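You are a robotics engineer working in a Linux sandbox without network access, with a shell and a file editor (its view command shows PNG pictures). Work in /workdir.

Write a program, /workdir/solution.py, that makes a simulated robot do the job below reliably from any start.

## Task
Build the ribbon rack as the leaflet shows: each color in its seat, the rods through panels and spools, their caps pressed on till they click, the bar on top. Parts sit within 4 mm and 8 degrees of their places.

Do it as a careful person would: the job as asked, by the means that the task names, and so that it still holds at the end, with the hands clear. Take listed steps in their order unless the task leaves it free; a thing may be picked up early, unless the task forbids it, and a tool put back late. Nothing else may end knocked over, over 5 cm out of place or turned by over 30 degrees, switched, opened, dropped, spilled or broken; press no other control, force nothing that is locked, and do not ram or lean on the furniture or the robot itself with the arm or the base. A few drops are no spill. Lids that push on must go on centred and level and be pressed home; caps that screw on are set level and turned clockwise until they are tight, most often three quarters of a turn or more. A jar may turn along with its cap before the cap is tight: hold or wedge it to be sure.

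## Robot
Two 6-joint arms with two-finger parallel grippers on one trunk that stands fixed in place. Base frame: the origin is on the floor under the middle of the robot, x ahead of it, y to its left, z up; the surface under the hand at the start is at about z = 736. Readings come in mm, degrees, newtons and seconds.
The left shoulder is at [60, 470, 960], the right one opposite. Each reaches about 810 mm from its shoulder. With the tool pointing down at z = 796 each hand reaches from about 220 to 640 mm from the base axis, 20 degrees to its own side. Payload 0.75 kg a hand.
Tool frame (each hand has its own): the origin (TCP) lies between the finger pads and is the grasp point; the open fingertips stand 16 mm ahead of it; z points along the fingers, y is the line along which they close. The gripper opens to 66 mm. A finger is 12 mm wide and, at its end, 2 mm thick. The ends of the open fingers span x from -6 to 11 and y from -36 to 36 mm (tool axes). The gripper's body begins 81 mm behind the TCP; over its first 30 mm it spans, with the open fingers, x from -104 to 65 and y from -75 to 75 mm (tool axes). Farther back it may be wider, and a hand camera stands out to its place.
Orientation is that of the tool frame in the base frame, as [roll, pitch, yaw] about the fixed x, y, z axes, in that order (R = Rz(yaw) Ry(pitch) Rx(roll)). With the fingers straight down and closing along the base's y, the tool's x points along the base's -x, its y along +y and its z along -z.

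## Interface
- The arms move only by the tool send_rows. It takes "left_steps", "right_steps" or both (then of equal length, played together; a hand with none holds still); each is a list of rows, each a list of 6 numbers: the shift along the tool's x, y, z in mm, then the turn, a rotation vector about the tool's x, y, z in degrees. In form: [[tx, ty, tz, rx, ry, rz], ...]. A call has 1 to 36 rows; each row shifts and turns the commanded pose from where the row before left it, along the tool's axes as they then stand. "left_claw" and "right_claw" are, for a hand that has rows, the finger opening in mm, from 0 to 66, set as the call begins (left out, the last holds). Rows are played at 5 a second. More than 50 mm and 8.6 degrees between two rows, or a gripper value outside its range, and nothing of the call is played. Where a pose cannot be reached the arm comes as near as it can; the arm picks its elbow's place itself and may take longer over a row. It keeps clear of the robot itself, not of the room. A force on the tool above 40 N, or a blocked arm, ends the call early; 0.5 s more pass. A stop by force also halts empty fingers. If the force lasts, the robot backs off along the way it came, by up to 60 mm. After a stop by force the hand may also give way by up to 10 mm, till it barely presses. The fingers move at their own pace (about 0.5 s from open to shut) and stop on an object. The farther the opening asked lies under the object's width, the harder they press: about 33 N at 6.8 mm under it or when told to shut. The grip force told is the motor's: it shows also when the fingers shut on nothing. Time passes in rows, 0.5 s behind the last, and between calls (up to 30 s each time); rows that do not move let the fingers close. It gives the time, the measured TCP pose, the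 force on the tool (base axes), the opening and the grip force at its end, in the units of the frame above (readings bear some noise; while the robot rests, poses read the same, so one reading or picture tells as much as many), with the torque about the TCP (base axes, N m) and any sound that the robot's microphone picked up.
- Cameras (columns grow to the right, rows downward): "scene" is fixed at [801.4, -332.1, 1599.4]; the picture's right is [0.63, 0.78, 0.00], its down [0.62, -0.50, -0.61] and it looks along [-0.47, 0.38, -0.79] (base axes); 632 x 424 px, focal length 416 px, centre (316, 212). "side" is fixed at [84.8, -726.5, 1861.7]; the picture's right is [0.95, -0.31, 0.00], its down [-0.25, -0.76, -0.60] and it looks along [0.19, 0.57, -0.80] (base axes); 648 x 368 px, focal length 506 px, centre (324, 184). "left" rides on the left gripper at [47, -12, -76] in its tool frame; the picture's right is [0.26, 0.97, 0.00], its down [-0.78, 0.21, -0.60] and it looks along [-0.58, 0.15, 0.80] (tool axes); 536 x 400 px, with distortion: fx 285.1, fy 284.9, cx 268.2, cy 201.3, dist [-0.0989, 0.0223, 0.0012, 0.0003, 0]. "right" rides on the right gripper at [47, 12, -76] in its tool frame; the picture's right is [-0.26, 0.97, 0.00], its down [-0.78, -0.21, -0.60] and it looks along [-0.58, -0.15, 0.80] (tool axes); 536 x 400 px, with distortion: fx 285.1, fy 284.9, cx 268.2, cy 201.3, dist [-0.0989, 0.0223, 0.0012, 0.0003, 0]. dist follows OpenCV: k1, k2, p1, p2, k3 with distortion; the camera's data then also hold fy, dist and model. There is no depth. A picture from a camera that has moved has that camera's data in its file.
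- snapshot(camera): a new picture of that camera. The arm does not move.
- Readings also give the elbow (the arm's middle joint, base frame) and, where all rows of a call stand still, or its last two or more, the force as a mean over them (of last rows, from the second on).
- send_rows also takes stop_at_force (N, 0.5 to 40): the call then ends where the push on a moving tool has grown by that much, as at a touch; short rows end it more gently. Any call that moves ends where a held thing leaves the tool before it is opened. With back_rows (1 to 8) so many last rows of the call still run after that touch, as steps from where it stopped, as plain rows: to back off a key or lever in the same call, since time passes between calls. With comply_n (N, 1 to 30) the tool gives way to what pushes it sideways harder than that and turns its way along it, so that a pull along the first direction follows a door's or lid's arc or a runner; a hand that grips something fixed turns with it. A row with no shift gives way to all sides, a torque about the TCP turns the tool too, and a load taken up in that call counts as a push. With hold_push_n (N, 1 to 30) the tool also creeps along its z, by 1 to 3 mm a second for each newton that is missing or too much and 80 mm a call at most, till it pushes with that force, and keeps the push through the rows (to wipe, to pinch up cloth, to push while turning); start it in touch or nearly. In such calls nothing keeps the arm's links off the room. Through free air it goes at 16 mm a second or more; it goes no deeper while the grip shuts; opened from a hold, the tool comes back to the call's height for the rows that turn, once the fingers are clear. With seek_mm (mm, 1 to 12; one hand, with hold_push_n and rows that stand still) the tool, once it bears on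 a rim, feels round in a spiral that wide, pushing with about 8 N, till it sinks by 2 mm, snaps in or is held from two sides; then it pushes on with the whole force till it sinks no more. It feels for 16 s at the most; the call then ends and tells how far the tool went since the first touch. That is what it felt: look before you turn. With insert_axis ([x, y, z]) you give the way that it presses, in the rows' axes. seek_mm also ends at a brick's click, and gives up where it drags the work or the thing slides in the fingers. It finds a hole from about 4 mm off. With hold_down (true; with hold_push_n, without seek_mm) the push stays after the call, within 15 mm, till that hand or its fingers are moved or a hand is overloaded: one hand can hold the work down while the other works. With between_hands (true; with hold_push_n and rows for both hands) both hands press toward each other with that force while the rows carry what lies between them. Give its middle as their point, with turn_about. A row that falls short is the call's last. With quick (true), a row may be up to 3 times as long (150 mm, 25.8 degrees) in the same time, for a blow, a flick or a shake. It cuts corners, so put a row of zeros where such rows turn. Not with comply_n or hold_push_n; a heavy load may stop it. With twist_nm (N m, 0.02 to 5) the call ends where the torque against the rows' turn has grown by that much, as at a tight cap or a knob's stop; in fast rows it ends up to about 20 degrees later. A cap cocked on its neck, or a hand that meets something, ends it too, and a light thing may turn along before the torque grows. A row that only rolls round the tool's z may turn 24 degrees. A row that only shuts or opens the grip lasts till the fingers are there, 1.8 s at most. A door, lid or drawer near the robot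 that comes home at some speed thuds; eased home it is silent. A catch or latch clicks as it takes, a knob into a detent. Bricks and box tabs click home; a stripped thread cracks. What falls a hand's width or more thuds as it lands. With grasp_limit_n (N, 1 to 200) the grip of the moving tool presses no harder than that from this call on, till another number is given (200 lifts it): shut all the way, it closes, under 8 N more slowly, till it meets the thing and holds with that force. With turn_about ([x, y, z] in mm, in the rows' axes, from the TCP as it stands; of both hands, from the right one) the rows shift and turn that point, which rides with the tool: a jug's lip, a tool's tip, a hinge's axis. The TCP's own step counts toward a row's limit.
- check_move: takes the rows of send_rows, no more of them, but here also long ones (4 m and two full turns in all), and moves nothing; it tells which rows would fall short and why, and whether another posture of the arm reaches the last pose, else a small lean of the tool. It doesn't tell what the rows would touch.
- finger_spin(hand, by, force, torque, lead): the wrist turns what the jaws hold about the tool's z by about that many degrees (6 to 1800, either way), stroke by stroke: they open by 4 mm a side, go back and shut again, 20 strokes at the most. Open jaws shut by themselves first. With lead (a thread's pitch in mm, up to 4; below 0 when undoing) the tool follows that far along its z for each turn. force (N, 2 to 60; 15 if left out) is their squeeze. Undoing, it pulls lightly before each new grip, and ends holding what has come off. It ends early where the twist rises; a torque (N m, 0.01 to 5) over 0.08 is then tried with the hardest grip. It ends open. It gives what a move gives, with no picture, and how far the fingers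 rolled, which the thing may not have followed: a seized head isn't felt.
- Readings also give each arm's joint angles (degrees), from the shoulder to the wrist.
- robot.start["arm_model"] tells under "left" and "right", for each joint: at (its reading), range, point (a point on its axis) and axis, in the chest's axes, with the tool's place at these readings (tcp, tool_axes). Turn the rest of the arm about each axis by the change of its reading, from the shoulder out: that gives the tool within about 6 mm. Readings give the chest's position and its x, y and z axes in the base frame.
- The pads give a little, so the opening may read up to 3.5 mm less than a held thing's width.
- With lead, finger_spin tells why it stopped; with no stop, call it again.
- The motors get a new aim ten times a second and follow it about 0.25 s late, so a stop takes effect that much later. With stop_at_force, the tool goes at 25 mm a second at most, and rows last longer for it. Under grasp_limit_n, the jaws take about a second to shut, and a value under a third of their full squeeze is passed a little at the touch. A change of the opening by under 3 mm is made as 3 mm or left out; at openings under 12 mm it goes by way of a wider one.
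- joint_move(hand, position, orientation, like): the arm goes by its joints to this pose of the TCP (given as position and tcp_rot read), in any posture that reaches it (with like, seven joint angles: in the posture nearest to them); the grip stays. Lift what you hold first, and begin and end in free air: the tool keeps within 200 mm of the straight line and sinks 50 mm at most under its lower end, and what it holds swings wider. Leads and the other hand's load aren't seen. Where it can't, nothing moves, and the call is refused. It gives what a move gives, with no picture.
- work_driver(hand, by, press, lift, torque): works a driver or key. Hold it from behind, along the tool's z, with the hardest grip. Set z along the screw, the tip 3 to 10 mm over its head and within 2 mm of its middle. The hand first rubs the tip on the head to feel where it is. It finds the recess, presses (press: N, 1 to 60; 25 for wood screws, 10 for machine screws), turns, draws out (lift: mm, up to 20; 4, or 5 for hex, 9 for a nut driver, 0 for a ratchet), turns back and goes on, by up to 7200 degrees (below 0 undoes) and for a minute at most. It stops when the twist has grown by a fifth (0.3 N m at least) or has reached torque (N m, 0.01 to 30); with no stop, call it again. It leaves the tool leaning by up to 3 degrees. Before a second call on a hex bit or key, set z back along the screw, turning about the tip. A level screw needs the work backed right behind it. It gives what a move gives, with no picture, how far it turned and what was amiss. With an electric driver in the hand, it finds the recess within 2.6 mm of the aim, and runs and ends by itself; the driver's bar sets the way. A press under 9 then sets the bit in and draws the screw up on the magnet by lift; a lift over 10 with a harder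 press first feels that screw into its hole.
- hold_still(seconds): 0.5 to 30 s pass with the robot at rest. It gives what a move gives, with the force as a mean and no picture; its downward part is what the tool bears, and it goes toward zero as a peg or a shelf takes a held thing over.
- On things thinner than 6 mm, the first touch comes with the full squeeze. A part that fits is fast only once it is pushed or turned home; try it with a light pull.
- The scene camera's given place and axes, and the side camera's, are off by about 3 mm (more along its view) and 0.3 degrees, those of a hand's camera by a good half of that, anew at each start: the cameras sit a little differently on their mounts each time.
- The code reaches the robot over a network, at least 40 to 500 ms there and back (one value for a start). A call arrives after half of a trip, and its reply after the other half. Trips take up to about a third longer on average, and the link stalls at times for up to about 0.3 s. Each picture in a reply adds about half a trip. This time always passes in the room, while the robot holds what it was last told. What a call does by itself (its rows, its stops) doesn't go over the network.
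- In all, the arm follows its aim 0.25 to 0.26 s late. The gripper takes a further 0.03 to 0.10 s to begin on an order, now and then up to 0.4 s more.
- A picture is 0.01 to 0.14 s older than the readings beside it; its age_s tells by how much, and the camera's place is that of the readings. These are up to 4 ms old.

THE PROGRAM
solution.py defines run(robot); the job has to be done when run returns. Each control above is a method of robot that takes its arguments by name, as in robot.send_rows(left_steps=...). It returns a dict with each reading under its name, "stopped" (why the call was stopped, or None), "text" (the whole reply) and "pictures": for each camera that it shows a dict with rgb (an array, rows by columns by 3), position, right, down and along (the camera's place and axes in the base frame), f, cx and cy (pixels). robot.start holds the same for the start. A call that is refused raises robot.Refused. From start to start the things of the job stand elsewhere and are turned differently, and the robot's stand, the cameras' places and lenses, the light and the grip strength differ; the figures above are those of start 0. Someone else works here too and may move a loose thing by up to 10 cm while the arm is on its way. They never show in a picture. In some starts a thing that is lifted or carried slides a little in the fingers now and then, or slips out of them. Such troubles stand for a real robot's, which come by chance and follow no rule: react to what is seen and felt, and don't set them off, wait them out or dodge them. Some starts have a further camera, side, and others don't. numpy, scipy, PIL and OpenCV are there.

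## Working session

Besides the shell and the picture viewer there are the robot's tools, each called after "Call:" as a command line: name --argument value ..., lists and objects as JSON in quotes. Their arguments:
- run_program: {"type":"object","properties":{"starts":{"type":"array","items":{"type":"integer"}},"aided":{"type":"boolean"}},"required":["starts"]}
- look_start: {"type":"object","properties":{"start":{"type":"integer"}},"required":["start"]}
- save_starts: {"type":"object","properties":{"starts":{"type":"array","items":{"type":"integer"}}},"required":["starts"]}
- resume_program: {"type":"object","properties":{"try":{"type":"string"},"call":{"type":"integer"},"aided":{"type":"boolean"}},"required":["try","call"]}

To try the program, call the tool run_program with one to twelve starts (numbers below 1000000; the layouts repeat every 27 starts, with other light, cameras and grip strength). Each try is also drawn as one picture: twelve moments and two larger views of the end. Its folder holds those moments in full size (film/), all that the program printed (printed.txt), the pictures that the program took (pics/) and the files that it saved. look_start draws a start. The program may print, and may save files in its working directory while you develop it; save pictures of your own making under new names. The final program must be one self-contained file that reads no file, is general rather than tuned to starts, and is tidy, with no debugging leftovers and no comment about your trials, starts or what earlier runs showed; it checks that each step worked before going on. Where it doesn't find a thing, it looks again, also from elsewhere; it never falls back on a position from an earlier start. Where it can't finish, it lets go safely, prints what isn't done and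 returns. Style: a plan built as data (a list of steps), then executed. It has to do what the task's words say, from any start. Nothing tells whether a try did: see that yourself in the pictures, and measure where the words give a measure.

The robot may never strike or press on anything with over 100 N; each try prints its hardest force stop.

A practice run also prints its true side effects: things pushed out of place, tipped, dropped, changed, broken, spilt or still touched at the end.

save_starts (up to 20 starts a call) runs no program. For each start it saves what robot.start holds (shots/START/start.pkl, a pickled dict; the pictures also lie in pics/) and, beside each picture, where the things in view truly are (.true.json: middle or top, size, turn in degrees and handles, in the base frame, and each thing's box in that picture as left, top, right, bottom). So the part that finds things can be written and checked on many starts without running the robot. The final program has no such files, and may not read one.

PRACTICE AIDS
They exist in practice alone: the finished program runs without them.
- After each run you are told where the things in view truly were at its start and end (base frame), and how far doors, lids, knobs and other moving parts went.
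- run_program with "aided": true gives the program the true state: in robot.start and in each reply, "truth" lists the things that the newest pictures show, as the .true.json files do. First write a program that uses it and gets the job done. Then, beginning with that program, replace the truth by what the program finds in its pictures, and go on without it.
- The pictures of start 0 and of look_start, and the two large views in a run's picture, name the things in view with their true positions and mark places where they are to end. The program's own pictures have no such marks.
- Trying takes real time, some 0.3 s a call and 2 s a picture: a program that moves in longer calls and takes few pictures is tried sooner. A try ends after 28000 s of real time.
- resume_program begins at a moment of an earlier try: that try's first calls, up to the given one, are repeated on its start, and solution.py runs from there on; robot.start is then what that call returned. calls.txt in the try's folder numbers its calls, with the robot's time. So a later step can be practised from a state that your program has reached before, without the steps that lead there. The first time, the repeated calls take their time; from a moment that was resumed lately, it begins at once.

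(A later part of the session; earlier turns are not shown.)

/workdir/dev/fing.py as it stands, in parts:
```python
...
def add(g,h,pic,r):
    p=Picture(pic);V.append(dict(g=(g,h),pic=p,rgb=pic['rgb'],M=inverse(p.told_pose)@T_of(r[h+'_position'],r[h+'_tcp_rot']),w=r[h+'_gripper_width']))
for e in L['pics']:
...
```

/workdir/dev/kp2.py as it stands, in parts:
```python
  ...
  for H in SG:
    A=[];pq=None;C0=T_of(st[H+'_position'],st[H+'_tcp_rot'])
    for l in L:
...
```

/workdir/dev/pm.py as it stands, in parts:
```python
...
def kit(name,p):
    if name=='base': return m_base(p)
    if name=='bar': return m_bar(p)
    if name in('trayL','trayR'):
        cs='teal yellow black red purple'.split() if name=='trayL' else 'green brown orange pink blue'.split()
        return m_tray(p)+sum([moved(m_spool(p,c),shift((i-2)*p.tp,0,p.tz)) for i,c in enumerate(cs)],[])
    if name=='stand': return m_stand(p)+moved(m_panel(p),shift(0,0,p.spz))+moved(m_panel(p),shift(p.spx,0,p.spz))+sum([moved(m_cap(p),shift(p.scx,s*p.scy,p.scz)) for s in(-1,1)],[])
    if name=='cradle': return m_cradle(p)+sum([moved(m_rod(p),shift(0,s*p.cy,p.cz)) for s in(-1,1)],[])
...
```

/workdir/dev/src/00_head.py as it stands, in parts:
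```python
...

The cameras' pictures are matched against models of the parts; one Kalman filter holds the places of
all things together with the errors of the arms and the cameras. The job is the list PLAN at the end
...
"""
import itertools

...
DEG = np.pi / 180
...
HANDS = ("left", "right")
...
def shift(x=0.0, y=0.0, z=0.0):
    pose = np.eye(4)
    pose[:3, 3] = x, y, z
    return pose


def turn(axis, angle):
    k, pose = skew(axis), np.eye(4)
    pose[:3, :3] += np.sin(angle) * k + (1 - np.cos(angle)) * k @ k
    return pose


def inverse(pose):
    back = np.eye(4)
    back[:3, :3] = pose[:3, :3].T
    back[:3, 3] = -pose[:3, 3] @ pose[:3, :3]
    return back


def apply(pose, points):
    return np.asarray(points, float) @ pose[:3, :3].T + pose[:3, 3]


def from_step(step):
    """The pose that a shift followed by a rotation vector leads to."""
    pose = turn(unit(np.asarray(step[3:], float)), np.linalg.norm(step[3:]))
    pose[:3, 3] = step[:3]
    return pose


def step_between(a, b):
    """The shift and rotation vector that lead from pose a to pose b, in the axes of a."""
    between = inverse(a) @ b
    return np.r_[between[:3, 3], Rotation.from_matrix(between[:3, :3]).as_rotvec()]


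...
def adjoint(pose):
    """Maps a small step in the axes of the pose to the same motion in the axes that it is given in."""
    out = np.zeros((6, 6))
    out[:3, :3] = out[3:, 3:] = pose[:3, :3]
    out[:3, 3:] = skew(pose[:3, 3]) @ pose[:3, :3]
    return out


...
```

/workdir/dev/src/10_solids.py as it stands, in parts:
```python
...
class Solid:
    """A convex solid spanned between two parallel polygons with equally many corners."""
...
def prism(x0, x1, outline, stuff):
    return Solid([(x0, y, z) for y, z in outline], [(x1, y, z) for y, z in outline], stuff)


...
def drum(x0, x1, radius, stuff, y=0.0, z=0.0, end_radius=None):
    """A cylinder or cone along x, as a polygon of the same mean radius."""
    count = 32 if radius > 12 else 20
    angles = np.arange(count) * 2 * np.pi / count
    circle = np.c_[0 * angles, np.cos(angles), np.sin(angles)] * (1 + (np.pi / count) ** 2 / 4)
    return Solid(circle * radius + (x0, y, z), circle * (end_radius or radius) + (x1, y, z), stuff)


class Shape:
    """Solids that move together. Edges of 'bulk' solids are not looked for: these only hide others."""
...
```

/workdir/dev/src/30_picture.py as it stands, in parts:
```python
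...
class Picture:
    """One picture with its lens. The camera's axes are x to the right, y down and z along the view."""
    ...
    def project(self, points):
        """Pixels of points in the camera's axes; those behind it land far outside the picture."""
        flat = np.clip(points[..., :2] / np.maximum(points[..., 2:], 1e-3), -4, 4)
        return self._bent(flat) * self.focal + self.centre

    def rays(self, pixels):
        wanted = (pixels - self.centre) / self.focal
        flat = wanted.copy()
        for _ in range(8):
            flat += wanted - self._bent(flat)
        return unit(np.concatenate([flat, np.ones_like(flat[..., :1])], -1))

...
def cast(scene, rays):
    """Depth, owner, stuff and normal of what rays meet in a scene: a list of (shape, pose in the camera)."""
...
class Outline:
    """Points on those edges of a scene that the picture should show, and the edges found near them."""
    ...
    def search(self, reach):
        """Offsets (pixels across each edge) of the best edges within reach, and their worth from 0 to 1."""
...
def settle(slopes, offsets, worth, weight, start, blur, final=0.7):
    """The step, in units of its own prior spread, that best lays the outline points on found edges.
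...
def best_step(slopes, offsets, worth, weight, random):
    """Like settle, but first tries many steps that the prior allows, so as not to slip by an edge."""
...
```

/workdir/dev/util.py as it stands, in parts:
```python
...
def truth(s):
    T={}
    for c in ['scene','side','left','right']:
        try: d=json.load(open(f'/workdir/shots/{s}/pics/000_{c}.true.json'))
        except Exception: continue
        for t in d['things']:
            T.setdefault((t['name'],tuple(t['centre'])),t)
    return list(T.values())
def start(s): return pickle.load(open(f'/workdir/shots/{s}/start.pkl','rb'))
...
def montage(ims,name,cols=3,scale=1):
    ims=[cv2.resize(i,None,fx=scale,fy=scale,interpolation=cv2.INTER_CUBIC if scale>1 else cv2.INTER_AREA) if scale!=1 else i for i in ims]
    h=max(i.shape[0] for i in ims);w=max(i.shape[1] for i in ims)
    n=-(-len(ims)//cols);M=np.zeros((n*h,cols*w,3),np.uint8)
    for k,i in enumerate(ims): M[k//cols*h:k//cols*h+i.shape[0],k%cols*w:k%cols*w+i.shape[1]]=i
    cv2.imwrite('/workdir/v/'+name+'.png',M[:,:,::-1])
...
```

```bash
cd /workdir/dev; cat > src/20_kit.py <<'E'
# ---------------------------------------------------------------------------------------------------
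# The kit. Round parts have their axis along x; holders have their origin on the table.

COLOURS = dict(  # as multiples of the table's grey
    table=(1, 1, 1), oak=(.92, .62, .34), pine=(1, .74, .44), white=(1.05, 1, .92), slate=(.3, .31, .34),
    bore=(.3, .27, .24), slot=(.35, .2, .1), finger=(.1, .1, .1), bulk=(.1, .1, .1), cap=(.15, .55, .52),
    red=(.8, .13, .12), orange=(1.15, .5, .1), yellow=(1.15, .95, .15), green=(.25, .65, .2),
    blue=(.13, .27, .72), purple=(.45, .17, .62), pink=(1.1, .55, .7), teal=(.1, .55, .55),
    brown=(.5, .25, .13), black=(.15, .15, .15))
STUFFS = list(COLOURS)
TABLE_LEVEL, DARK_LEVEL = 140.0, 8.0
LOG_COLOURS = np.log(np.array(list(COLOURS.values())) * TABLE_LEVEL + DARK_LEVEL)

PLATE_TOP, ROW_Y, SEAT_PITCH, PANEL_X = 18.0, 36.0, 26.2, 75.5
HOLE_Z, NOTCH_Z, PANEL_TOP, TENON_LENGTH = 22.8, 67.0, 81.0, 15.0
ROD_LENGTH, HEAD_LENGTH, BAR_NOTCH = 172.3, 17.0, 6.0


def seats(y, z, half_length, dividers, stuff):
    """Two sloping rails with dividers between them."""
    rail = ((10.4, 0), (20.3, 0), (20.3, 7.3), (17.2, 7.3))
    ridge = ((-1.4, 0), (1.4, 0), (1.4, 10.3), (0, 13), (-1.4, 10.3))
    return ([prism(-half_length, half_length, [(y + side * a, z + b) for a, b in rail], stuff) for side in (-1, 1)]
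            + [Solid(*[[(x + a, y + side * 14.2, z + b) for a, b in ridge] for side in (-1, 1)], stuff)
               for x in dividers])


def base_shape():
    solids = [box((-100, 100), (-70, 70), (0, PLATE_TOP), "oak")]
    for side in (-1, 1):
        solids.append(box(side * PANEL_X + np.r_[-5.75, 5.75], (-25.8, 25.8), (17, PLATE_TOP + 0.02), "slot"))
        solids += seats(side * ROW_Y, PLATE_TOP, 67, (np.arange(6) - 2.5) * SEAT_PITCH, "pine")
    return Shape(solids)


def spool_shape(colour):
    return Shape([drum(-10.4, 10.4, 21.7, colour), drum(-11.1, -9.7, 23, "white"), drum(9.7, 11.1, 23, "white"),
                  drum(-11.12, 11.12, 16.8, colour), drum(-11.14, 11.14, 9.5, "white"),
                  drum(-11.16, 11.16, 6.2, "bore")])


def panel_shape():
    outline = [(-66, 0), (66, 0), (66, 45.3), (40.5, NOTCH_Z), (-40.5, NOTCH_Z), (-66, 45.3)]
    solids = [prism(-5, 5, outline, "white"), box((-5, 5), (-25, 25), (-TENON_LENGTH, 0), "white")]
    for side in (-1, 1):
        ear = [(side * y, z) for y, z in ((6.75, NOTCH_Z), (40.5, NOTCH_Z), (24, PANEL_TOP), (6.75, PANEL_TOP))]
        solids += [prism(-5, 5, ear, "white"), drum(-5.02, 5.02, 4.5, "bore", side * ROW_Y, HOLE_Z)]
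    return Shape(solids)


def rod_shape():
    return Shape([drum(-HEAD_LENGTH, 0, 11, "pine"), drum(-1, ROD_LENGTH - 4.3, 3.9, "pine"),
                  drum(ROD_LENGTH - 4.3, ROD_LENGTH, 3.9, "pine", end_radius=1.7)])


def cap_shape():
    return Shape([drum(-8.5, 8.5, 10.8, "cap"), drum(-8.52, 0, 4, "finger")])


def bar_shape():
    feet = ((-94, -PANEL_X - 6.2), (6.2 - PANEL_X, PANEL_X - 6.2), (PANEL_X + 6.2, 94))
    return Shape([box((-94, 94), (-6, 6), (BAR_NOTCH, 18), "oak")]
                 + [box(xs, (-6, 6), (0, BAR_NOTCH), "oak") for xs in feet])


def tray_shape():
    return Shape([box((-123, 123), (-24, 24), (0, 5), "slate")] + seats(0, 5, 119, (), "slate"))


def stand_shape():
    return Shape([box((-25, 75), (-60, 60), (0, 17.5), "slate"), box((75, 165), (-60, 60), (0, 7), "slate")])


def cradle_shape():
    return Shape([box((-7.2, 163.5), (-40, 40), (0, 4.6), "slate")]
                 + [box((x - 4, x + 4), ys, (4.6, 21.8), "slate") for x in (16, 140.7)
                    for ys in ((-40, -30), (-22, 22), (30, 40))])


def finger_shape(opening):
    """Both fingers in the tool's axes, from sections given as (z, least x, most x, inner face, outer face)."""
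    def piece(side, stuff, *sections):
        return Solid(*[[(x, side * (opening / 2 + y), z) for x, y in ((a, near), (b, near), (b, far), (a, far))]
                       for z, a, b, near, far in sections], stuff)

    widest = (-41, -32, 33, 3, 27)
    return Shape([solid for side in (-1, 1) for solid in (
        piece(side, "finger", (16, -0.8, 9.6, 0, 0.3), (-20, -13.4, 15.7, 3.4, 19.5)),
        piece(side, "bulk", (-15, -14, 17, 1, 19), widest),
        piece(side, "bulk", widest, (-72, -28, 28, 3, 32)))])


def tray(*colours):
    return {f"{colour} spool": shift(52 * (place - 2), 0, 28.5) for place, colour in enumerate(colours)}


PACKING = {  # what stands on the table, with the parts that come in it
    "base": {},
    "first tray": tray("teal", "yellow", "black", "red", "purple"),
    "second tray": tray("green", "brown", "orange", "pink", "blue"),
    "stand": {"first panel": shift(0, 0, 18.4), "second panel": shift(50, 0, 18.4),
              "first cap": shift(134.8, 28.9, 18.5), "second cap": shift(134.8, -28.9, 18.5)},
    "cradle": {"first rod": shift(0, 26, 20.7), "second rod": shift(0, -26, 20.7)},
    "bar": {}}


def kind_of(name):
    return name.split()[-1]


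def shape_of(name):
    makers = dict(base=base_shape, tray=tray_shape, stand=stand_shape, cradle=cradle_shape, bar=bar_shape,
                  panel=panel_shape, rod=rod_shape, cap=cap_shape, spool=lambda: spool_shape(name.split()[0]))
    return makers[kind_of(name)]()


SHAPES = {name: shape_of(name) for holder, parts in PACKING.items() for name in (holder, *parts)}


E
cat > src/40_kin.py <<'E'
# ---------------------------------------------------------------------------------------------------
# Kinematics

SIDE = dict(left=-1, right=1)
SHOULDER = dict(left=np.array([60, 470, 960.0]), right=np.array([60, -470, 960.0]))
LINKS = ((0, 0, 0), (0, 0, 0), (59.55, 0, 300), (0, 0, 200), (0, 0, 100), (0, 0, 199.75))
MASSES = ((1, 0.8, (20, 0, 200)), (2, 0.32, (0, 0, 100)), (3, 0.41, (0, 0, 50)), (4, 0.12, (0, 0, 45)),
          (5, 0.55, (-5, 0, -95)))  # link, kg, middle


def link_frames(hand, joints):
    """The frames of the six links (the last is the tool's) and the joints' axes, in the base frame."""
    pose, frames, axes = shift(*SHOULDER[hand]), [], []
    for link, axis, angle in zip(LINKS, (SIDE[hand] * Z, Y, Y, SIDE[hand] * Z, Y, SIDE[hand] * Z), joints):
        pose = pose @ shift(*link) @ turn(axis, angle)
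        frames.append(pose)
        axes.append(pose[:3, :3] @ axis)
    return np.array(frames), np.array(axes)


def tool_pose(hand, joints):
    return link_frames(hand, joints)[0][-1]


def joint_twists(hand, joints):
    """The motion in the base frame that a small turn of each joint makes, one column a joint."""
    frames, axes = link_frames(hand, joints)
    return np.c_[np.cross(frames[:, :3, 3], axes), axes].T


def gravity_torques(hand, joints):
    """What the arm's own weight does to each joint, in N m."""
    frames, axes = link_frames(hand, joints)
    torques = np.zeros(6)
    for link, mass, middle in MASSES:
        levers = apply(frames[link], middle) - frames[:link + 1, :3, 3]
        torques[:link + 1] += np.sum(axes[:link + 1] * np.cross(levers, -9.81e-3 * mass * Z), 1)
    return torques


def joints_for(hand, poses):
    """Joint angles for one tool pose or a stack of them. Out of reach, the elbow comes out stretched."""
    wrist = poses[..., :3, 3] - LINKS[5][2] * poses[..., :3, 2] - SHOULDER[hand]
    swing, out = np.arctan2(wrist[..., 1], wrist[..., 0]), np.hypot(wrist[..., 0], wrist[..., 1])
    upper, fore, crank = np.linalg.norm(LINKS[2]), LINKS[3][2] + LINKS[4][2], np.arctan2(LINKS[2][0], LINKS[2][2])
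    bend = np.arccos(np.clip((np.sum(wrist ** 2, -1) - upper ** 2 - fore ** 2) / (2 * upper * fore), -1, 1))
    lift = np.arctan2(out, wrist[..., 2]) - np.arctan2(fore * np.sin(bend), upper + fore * np.cos(bend))
    forearm = Rotation.from_euler("ZY", np.stack([swing, lift + bend], -1).reshape(-1, 2)).as_matrix()
    rest = np.swapaxes(forearm.reshape(poses[..., :3, :3].shape), -1, -2) @ poses[..., :3, :3]
    return np.stack([SIDE[hand] * swing, lift - crank, bend + crank,
                     SIDE[hand] * np.arctan2(rest[..., 1, 2], rest[..., 0, 2]),
                     np.arccos(np.clip(rest[..., 2, 2], -1, 1)),
                     SIDE[hand] * np.arctan2(rest[..., 2, 1], -rest[..., 2, 0])], -1)


E
cat > src/50_world.py <<'E'
# ---------------------------------------------------------------------------------------------------
# What is known about the room

def play(mm, degrees):
    """Spreads of a pose along and about its three axes, each given as one number or as three."""
    return np.r_[np.ones(3) * mm, np.ones(3) * DEG * degrees]


CAMERAS = ("left", "right", "scene", "side")
TABLE_HEIGHT = 740.0
ARM_ERROR = np.array([1.3, 1.3, 1.3, 3.5, 3, 3.5, 0.15, 0.2]) * DEG  # joints' zeros; sag per N m of two joints
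HAND_SLACK, HAND_RATTLE = play(1.2, 0.35), play(0.35, 0.12)


class World:
    """A tree of frames with one Kalman filter over all of them and over the errors of both arms."""

    def __init__(self):
        names = ["table", *HANDS, *(f"{camera} camera" for camera in CAMERAS), *SHAPES]
        self.slot = {name: np.arange(6) + 6 * number for number, name in enumerate(names)}
        self.arm_slot = {hand: np.arange(8) + 6 * len(names) + 8 * number for number, hand in enumerate(HANDS)}
        self.covariance = np.diag(np.r_[np.zeros(6 * len(names)), ARM_ERROR, ARM_ERROR] ** 2)
        self.arm_error = {hand: np.zeros(8) for hand in HANDS}
        self.parent, self.local, self.joints, self.opening = {}, {}, {}, {}
        self.put("table", None, shift(z=TABLE_HEIGHT), play((0, 0, 10), 0))
        for hand in HANDS:
            self.put(hand, None, np.eye(4), HAND_SLACK)

    def copy(self):
        return copy.deepcopy(self)

    def become(self, other):
        vars(self).update(vars(other.copy()))

    def put(self, name, parent, local, spread):
        """Places a frame anew, forgetting what was known about it."""
        self.parent[name], self.local[name] = parent, local
        self.covariance[self.slot[name]] = self.covariance[:, self.slot[name]] = 0
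        self.loosen(name, spread)

    def forget(self, name):
        self.parent.pop(name, None)

    def loosen(self, name, spread, about=np.eye(4)):
        """Allows for a motion of that spread, in the axes of a pose that is given in the frame."""
        root = adjoint(about) * spread
        self.covariance[np.ix_(self.slot[name], self.slot[name])] += root @ root.T

    def lineage(self, name):
        """The frame and those that carry it; empty if its place is not known."""
        line = []
        while name in self.parent:
            line.append(name)
            name = self.parent[name]
        return line if name is None else []

    def things(self, within=None):
        """The things whose place is known, or those of them that a frame carries (itself included)."""
        return [name for name in SHAPES if (within or name) in self.lineage(name)]

    def shape(self, name):
        return finger_shape(round(self.opening[name], 1)) if name in HANDS else SHAPES[name]

    def _error_terms(self, hand, joints):
        return np.c_[np.eye(6), np.diag(gravity_torques(hand, joints))[:, 1:3]]

    def true_joints(self, hand, readings):
        return readings + self._error_terms(hand, readings) @ self.arm_error[hand]

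    def readings_for(self, hand, pose):
        """The joint readings at which the tool truly has that pose."""
        true = joints_for(hand, pose @ inverse(self.local[hand]))
        readings = true.copy()
        for _ in range(2):
            readings += true - self.true_joints(hand, readings)
        return readings

    def pose(self, name, seen_from=None):
        pose = np.eye(4)
        for frame in self.lineage(name):
            pose = self.local[frame] @ pose
            if frame in HANDS:
                pose = tool_pose(frame, self.true_joints(frame, self.joints[frame])) @ pose
        return inverse(self.pose(seen_from)) @ pose if seen_from else pose

    def slopes(self, name):
        """How the frame moves in the base frame with each of the filter's unknowns."""
        slopes = np.zeros((6, len(self.covariance)))
        for frame in self.lineage(name):
            slopes[:, self.slot[frame]] = adjoint(self.pose(frame))
            if frame in HANDS:
                twists = joint_twists(frame, self.true_joints(frame, self.joints[frame]))
                slopes[:, self.arm_slot[frame]] = twists @ self._error_terms(frame, self.joints[frame])
        return slopes

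    def _relative_slopes(self, name, other):
        return adjoint(inverse(self.pose(name))) @ (self.slopes(name) - self.slopes(other))

    def doubt(self, name, other):
        """The spread in mm of a frame's place as seen from another."""
        slopes = self._relative_slopes(name, other)[:3]
        return np.sqrt(np.trace(slopes @ self.covariance @ slopes.T))

    def _redefine(self, name, rows):
        change = np.eye(len(self.covariance))
        change[self.slot[name]] = rows
        self.covariance = change @ self.covariance @ change.T

    def hand_over(self, name, parent, symmetry=np.eye(4)):
        """From now on the thing moves with that parent. Its frame may be turned by one of its symmetries."""
        self._redefine(name, adjoint(inverse(symmetry)) @ self._relative_slopes(name, parent))
        self.local[name] = self.pose(name, parent) @ symmetry
        self.parent[name] = parent

    def read_arm(self, hand, joints, opening):
        """Takes new readings. The farther the arm went, the less of the hand's known slack still holds."""
        way = np.linalg.norm(joints - self.joints.get(hand, joints))
        self.joints[hand], self.opening[hand] = joints, opening
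        if way > 0.25 * DEG:
            kept = np.exp(-way / (60 * DEG))
            self._redefine(hand, kept * np.eye(len(self.covariance))[self.slot[hand]])
            self.local[hand] = from_step(kept * step_between(np.eye(4), self.local[hand]))
            self.loosen(hand, np.sqrt((1 - kept ** 2) * HAND_SLACK ** 2 + HAND_RATTLE ** 2))

    def correct(self, step):
        for name in self.local:
            self.local[name] = self.local[name] @ from_step(step[self.slot[name]])
        for hand in HANDS:
            self.arm_error[hand] = self.arm_error[hand] + step[self.arm_slot[hand]]

    def modes(self, slopes):
        """Independent changes of the unknowns, each of one spread, that span what those slopes can show."""
        values, vectors = np.linalg.eigh(slopes @ self.covariance @ slopes.T)
        shown = values > 1e-5
        return self.covariance @ slopes.T @ vectors[:, shown] / np.sqrt(values[shown])

    def learn(self, modes, information):
        eye = np.eye(len(information))
        self.covariance = self.covariance - modes @ (eye - np.linalg.inv(eye + information)) @ modes.T


E
sed -i 's/^import itertools/import copy\nimport functools\nimport itertools/' src/00_head.py
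sed -i 's/^def finger_shape/@functools.lru_cache\ndef finger_shape/' src/20_kit.py
cat > src/60_sight.py <<'E'
# ---------------------------------------------------------------------------------------------------
# Seeing

class Sight:
    """Compares one picture with a world, and corrects the world by it."""

    def __init__(self, camera, picture):
        self.frame, self.picture = f"{camera} camera", picture
        self.random = np.random.default_rng(0)
        self.likeness = None

    def _scene(self, world):
        names = [*HANDS, *world.things()]
        to_camera = inverse(world.pose(self.frame))
        return names, [(world.shape(name), to_camera @ world.pose(name)) for name in names]

    def _outline(self, world, wanted):
        """The outline of the wanted things, which of them each point belongs to, and the points' weights."""
        names, scene = self._scene(world)
        numbers = [names.index(name) for name in wanted]
        outline = Outline(self.picture, scene, numbers, spacing=3)
        member = np.argmax(outline.owner[:, None] == numbers, 1)
        weight = np.where(outline.bold, 0.15, 0.05)
        return outline, member, weight / np.maximum(1, np.bincount(member, weight, len(wanted)) / 25)[member]

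    def _in_view(self, world, name):
        pixels = self.picture.project(apply(world.pose(name, self.frame), world.shape(name).corners))
        return np.all(pixels.max(0) > 0) and np.all(pixels.min(0) < self.picture.size)

    def fit(self, world, wanted):
        """Lays the wanted things' outlines on the picture's edges. Returns how well each point is matched."""
        wanted = [name for name in wanted if self._in_view(world, name)]
        if not wanted:
            return {}
        own = world.slopes(self.frame)
        to_camera = adjoint(inverse(world.pose(self.frame)))
        motions = np.array([to_camera @ (world.slopes(name) - own) for name in wanted])
        modes = world.modes(np.vstack(motions * np.repeat([1, 100], 3)[:, None]))
        motions, step, information, matches = motions @ modes, np.zeros(modes.shape[1]), None, {}
        for attempt in range(4):
            outline, member, weight = self._outline(world, wanted)
            if len(member) < 12:
                break
            slopes = np.einsum("ni,nij->nj", outline.slopes(), motions[member])
            spread = np.percentile(np.linalg.norm(slopes, axis=1), 80) if attempt == 0 else 1.5
            offsets, worth = outline.search(int(np.clip(3 * spread, 5, 60)))
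            offsets += (slopes @ step)[:, None]
            if spread > 2:
                better, information, matched = best_step(slopes, offsets, worth, weight, self.random)
            else:
                better, information, matched = settle(slopes, offsets, worth, weight, step, spread + 0.5)
            world.correct(modes @ (better - step))
            moved, step = np.abs(slopes @ (better - step)).max(), better
            matches = {name: matched[member == number] for number, name in enumerate(wanted)}
            if moved < 1.5:
                break
        if information is not None:
            world.learn(modes, information)
        return matches


E
cat > lib.py <<'E'
import glob,sys,time
for f in sorted(glob.glob('/workdir/dev/src/*.py')): exec(compile(open(f).read(),f,'exec'))
from util import *
np.set_printoptions(precision=2,suppress=True,linewidth=200)
def T_of(p,rpy):
    T=shift(*p);T[:3,:3]=Rotation.from_euler('xyz',rpy,degrees=True).as_matrix();return T
def kit_poses(T):
    g=lambda n:[t for t in T if n in t['name']]
    c=lambda t:np.array(t['centre'],float)
    b=g('base')[0];zt=b['centre'][2]-16
    mk=lambda xy,a:shift(xy[0],xy[1],0)@turn(Z,a)
    ang=lambda v:np.arctan2(v[1],v[0])
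    out=dict(base=mk(c(b),b['yaw']*DEG))
    if g('bar'): out['bar']=mk(c(g('bar')[0]),g('bar')[0]['yaw']*DEG)
    for n,cs in (('first tray','teal yellow black red purple'),('second tray','green brown orange pink blue')):
        I=[i for i,k in enumerate(cs.split()) if g(k+' ribbon')]
        if len(I)>=2:
            C=np.array([c(g(cs.split()[i]+' ribbon')[0]) for i in I]);f=np.polyfit(np.array(I)-2,C,1);out[n]=mk(f[1],ang(f[0]))
    if len(g('panel'))==2:
        ps=g('panel');a=ps[0]['yaw']*DEG;out['stand']=mk((c(ps[0])+c(ps[1]))/2,a)@shift(-25)
    if len(g('rod'))==2:
        rs=g('rod');out['cradle']=mk((c(rs[0])+c(rs[1]))/2,(rs[0]['yaw']+90)*DEG)@shift(-77)
    return zt,out
def start_world(st):
    w=World();S={}
    for h in HANDS:
        T=T_of(st[h+'_position'],st[h+'_tcp_rot']);w.read_arm(h,joints_for(h,T),st[h+'_gripper_width'])
    for c,d in st['pictures'].items():
        p=Picture(d);S[c]=Sight(c,p)
        if c in HANDS: w.put(c+' camera',c,inverse(w.pose(c))@p.told_pose,play((1.7,1.7,2.5),.2))
        else: w.put(c+' camera',None,p.told_pose,play((3,3,6),.35))
    return w,S
def true_world(s,w,sd=1):
    zt,K=kit_poses(truth(s));w.put('table',None,shift(z=zt),play((0,0,.4*sd),0))
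    for n,T in K.items():
        w.put(n,'table',T,play((.6*sd,.6*sd,0),(0,0,.5*sd)))
        for p,L in PACKING[n].items(): w.put(p,n,L,play(.3,.3))
    return w
def draw(S,w,names=None,s=1.5,g=.7,flip=None):
    names=names or w.things()+[h for h in HANDS if S.frame.startswith(h)]
    o,mem,wt=S._outline(w,names)
    im=cv2.resize((255*(np.clip(S.picture.rgb,0,255)/255)**g).astype(np.uint8),None,fx=s,fy=s,interpolation=cv2.INTER_CUBIC)
    if len(mem):
        off,wo=o.search(4);m=(wo*np.exp(-.5*(off/.7)**2)).sum(1)
        for i,u in enumerate(o.pixels): cv2.circle(im,(int((u[0]+.5)*s),int((u[1]+.5)*s)),1 if s>1.7 else 0,(0,255,0) if m[i]>.2 else (255,0,255),-1)
    return im[::-1,::-1].copy() if S.frame[0] in 'lr' else im
E
cat > t_col.py <<'E'
from lib import *
D={k:[] for k in STUFFS};M={}
for s in range(0,100,2):
    w,S=start_world(start(s));true_world(s,w)
    for c in ('scene','side','left','right'):
        sg=S[c];t=time.time();m=sg.fit(w,w.things())
        if not m: continue
        sc=np.concatenate(list(m.values()));M.setdefault(c,[]).append((len(sc),sc.mean(),time.time()-t))
        if sc.mean()<.3: continue
        u=np.stack(np.meshgrid(*[np.arange(0,n,2.) for n in sg.picture.size]),-1);R=sg.picture.rays(u.reshape(-1,2))
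        d,ow,stf,_=cast(sg._scene(w)[1],R);stf=stf.reshape(u.shape[:2]);rgb=sg.picture.rgb[::2,::2]
        near=cv2.dilate((ow>1).reshape(stf.shape).astype(np.uint8),np.ones((25,25)))>0
        tab=np.median(rgb[near&(stf==0)],0);L=np.log(rgb/tab*140+8)
        for i,k in enumerate(STUFFS):
            mk=(stf==i)&near
            if c in HANDS or k in('oak','white','slate','table'): mk=cv2.erode(mk.astype(np.uint8),np.ones((3,3)) if k!='pine' else np.ones((2,2)))>0
            if mk.sum()>5: D[k].append(np.r_[np.median(L[mk],0),c in HANDS,tab])
for c in M: a=np.array(M[c]);print(c,a.mean(0),np.sort(a[:,1]))
B=np.array([[1,1,1],[1,0,-1],[-1,2,-1]])/np.array([[3],[2],[4]])
for k,v in D.items():
    v=np.array(v)
    if len(v): print(k,*[f'n={m.sum()} {(np.exp(np.median(v[m,:3],0))-8)/140} sd {(v[m,:3]@B.T).std(0)}' for m in (v[:,3]==0,v[:,3]==1) if m.any()])
print(np.percentile(np.array(D['table'])[:,4:],[0,10,50,90,100],axis=0))
E
export OMP_NUM_THREADS=1 OPENBLAS_NUM_THREADS=1; time python t_col.py
```

```text
scene [2195.08    0.39    0.11] [0.29 0.3  0.34 0.35 0.35 0.35 0.35 0.36 0.36 0.36 0.36 0.36 0.37 0.37 0.38 0.38 0.38 0.38 0.39 0.39 0.39 0.39 0.39 0.39 0.4  0.4  0.4  0.4  0.4  0.4  0.4  0.4  0.4  0.41 0.41 0.42 0.42 0.42 0.42
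 0.42 0.43 0.43 0.43 0.43 0.44 0.45 0.46 0.46 0.47 0.48]
side [1677.26    0.33    0.08] [0.24 0.25 0.25 0.26 0.26 0.27 0.28 0.28 0.29 0.29 0.3  0.3  0.3  0.3  0.31 0.31 0.31 0.32 0.32 0.32 0.32 0.32 0.33 0.33 0.34 0.34 0.35 0.35 0.35 0.35 0.35 0.36 0.36 0.36 0.36 0.36 0.36 0.37 0.37
 0.37 0.37 0.38 0.38 0.38 0.39 0.39 0.39 0.39 0.4  0.41]
left [1836.82    0.42    0.18] [0.36 0.36 0.36 0.37 0.37 0.37 0.38 0.38 0.38 0.38 0.39 0.39 0.39 0.4  0.4  0.4  0.4  0.4  0.41 0.42 0.42 0.42 0.43 0.43 0.43 0.43 0.44 0.44 0.44 0.44 0.44 0.44 0.44 0.44 0.44 0.45 0.45 0.45 0.45
 0.45 0.45 0.46 0.46 0.46 0.47 0.48 0.48 0.48 0.49 0.54]
right [1486.32    0.44    0.15] [0.34 0.38 0.38 0.39 0.39 0.39 0.4  0.41 0.41 0.42 0.42 0.42 0.42 0.43 0.43 0.43 0.43 0.43 0.43 0.43 0.44 0.44 0.44 0.44 0.44 0.44 0.45 0.45 0.45 0.45 0.45 0.46 0.46 0.46 0.46 0.46 0.46 0.46 0.46
 0.46 0.49 0.49 0.49 0.49 0.49 0.49 0.51 0.51 0.52 0.54]
table n=86 [1.02 1.02 1.02] sd [0.01 0.   0.  ] n=100 [1.01 1.01 1.01] sd [0. 0. 0.]
oak n=86 [1.06 0.8  0.54] sd [0.17 0.06 0.01] n=97 [1.03 0.79 0.55] sd [0.17 0.04 0.01]
pine n=86 [0.92 0.73 0.5 ] sd [0.19 0.05 0.01] n=93 [1.05 0.84 0.6 ] sd [0.17 0.04 0.01]
white n=84 [0.9  0.86 0.79] sd [0.27 0.02 0.  ] n=92 [0.8  0.76 0.68] sd [0.32 0.02 0.01]
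slate n=86 [0.57 0.59 0.64] sd [0.25 0.03 0.  ] n=100 [0.37 0.38 0.4 ] sd [0.22 0.01 0.  ]
bore n=86 [0.29 0.22 0.19] sd [0.23 0.05 0.04] n=15 [0.11 0.05 0.03] sd [0.28 0.28 0.09]
slot n=85 [0.5  0.32 0.18] sd [0.26 0.09 0.03] n=75 [0.65 0.5  0.36] sd [0.4  0.11 0.02]
finger n=59 [0.17 0.14 0.12] sd [0.32 0.06 0.02] n=99 [0.16 0.15 0.13] sd [0.12 0.03 0.  ]
bulk n=59 [0.15 0.14 0.11] sd [0.27 0.04 0.01] n=100 [0.39 0.31 0.2 ] sd [0.62 0.13 0.02]
cap n=85 [0.44 0.87 0.86] sd [0.25 0.07 0.03] n=49 [0.43 0.92 0.89] sd [0.06 0.02 0.01]
red n=84 [0.65 0.21 0.17] sd [0.25 0.11 0.05] n=43 [0.89 0.21 0.16] sd [0.17 0.05 0.02]
orange n=86 [1.03 0.56 0.22] sd [0.21 0.12 0.03] n=64 [1.17 0.61 0.16] sd [0.26 0.06 0.04]
yellow n=85 [0.81 0.68 0.22] sd [0.36 0.14 0.06] n=43 [1.14 0.93 0.14] sd [0.13 0.04 0.02]
green n=86 [0.39 0.64 0.32] sd [0.26 0.03 0.06] n=65 [0.4  0.76 0.32] sd [0.12 0.01 0.02]
blue n=86 [0.32 0.45 0.81] sd [0.25 0.11 0.02] n=53 [0.26 0.46 0.91] sd [0.26 0.04 0.02]
purple n=83 [0.46 0.28 0.49] sd [0.29 0.05 0.06] n=46 [0.56 0.3  0.73] sd [0.22 0.02 0.02]
pink n=85 [1.11 0.7  0.79] sd [0.15 0.02 0.02] n=54 [1.21 0.73 0.85] sd [0.21 0.02 0.01]
teal n=84 [0.26 0.51 0.46] sd [0.29 0.13 0.05] n=43 [0.13 0.64 0.62] sd [0.1  0.04 0.02]
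brown n=86 [0.54 0.34 0.22] sd [0.19 0.07 0.02] n=67 [0.62 0.36 0.2 ] sd [0.21 0.04 0.01]
black n=85 [0.19 0.16 0.14] sd [0.25 0.04 0.01] n=45 [0.17 0.15 0.15] sd [0.22 0.02 0.01]
[[ 99.31  97.31  85.8 ]
 [124.6  122.8  117.06]
 [143.88 142.92 135.82]
 [169.16 166.21 158.21]
 [199.88 185.24 176.94]]
real	0m31.684s
user	0m31.367s
sys	0m0.488s
```

```bash
cd /workdir/dev; export OMP_NUM_THREADS=1 OPENBLAS_NUM_THREADS=1; python - <<'E'
import re
s=open('src/20_kit.py').read()
a=s.index('COLOURS = dict(');b=s.index('STUFFS =')
s=s[:a]+'''COLOURS = dict(  # as multiples of the table's grey
    table=(1, 1, 1), oak=(1.04, .79, .54), pine=(1, .8, .56), white=(.88, .84, .76), slate=(.42, .43, .47),
    bore=(.25, .21, .17), slot=(.45, .3, .17), finger=(.16, .15, .13), bulk=(.16, .15, .13), cap=(.36, .8, .77),
    red=(.85, .21, .16), orange=(1.15, .6, .17), yellow=(1.1, .9, .15), green=(.39, .73, .31),
    blue=(.26, .44, .87), purple=(.53, .29, .67), pink=(1.18, .72, .83), teal=(.15, .6, .58),
    brown=(.6, .35, .2), black=(.17, .15, .15))
'''+s[b:]
open('src/20_kit.py','w').write(s)
E
cat > t_v.py <<'E'
from lib import *
ims=[]
for s in map(int,sys.argv[1:]):
    w,S=start_world(start(s));true_world(s,w)
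    for c in ('scene','left','right'):
        m=S[c].fit(w,[c]) if c in HANDS else 0
        m=S[c].fit(w,w.things());ims.append(draw(S[c],w,s=1))
montage(ims,'a',3)
E
python t_v.py 5 12
```

```text
(no output)
```

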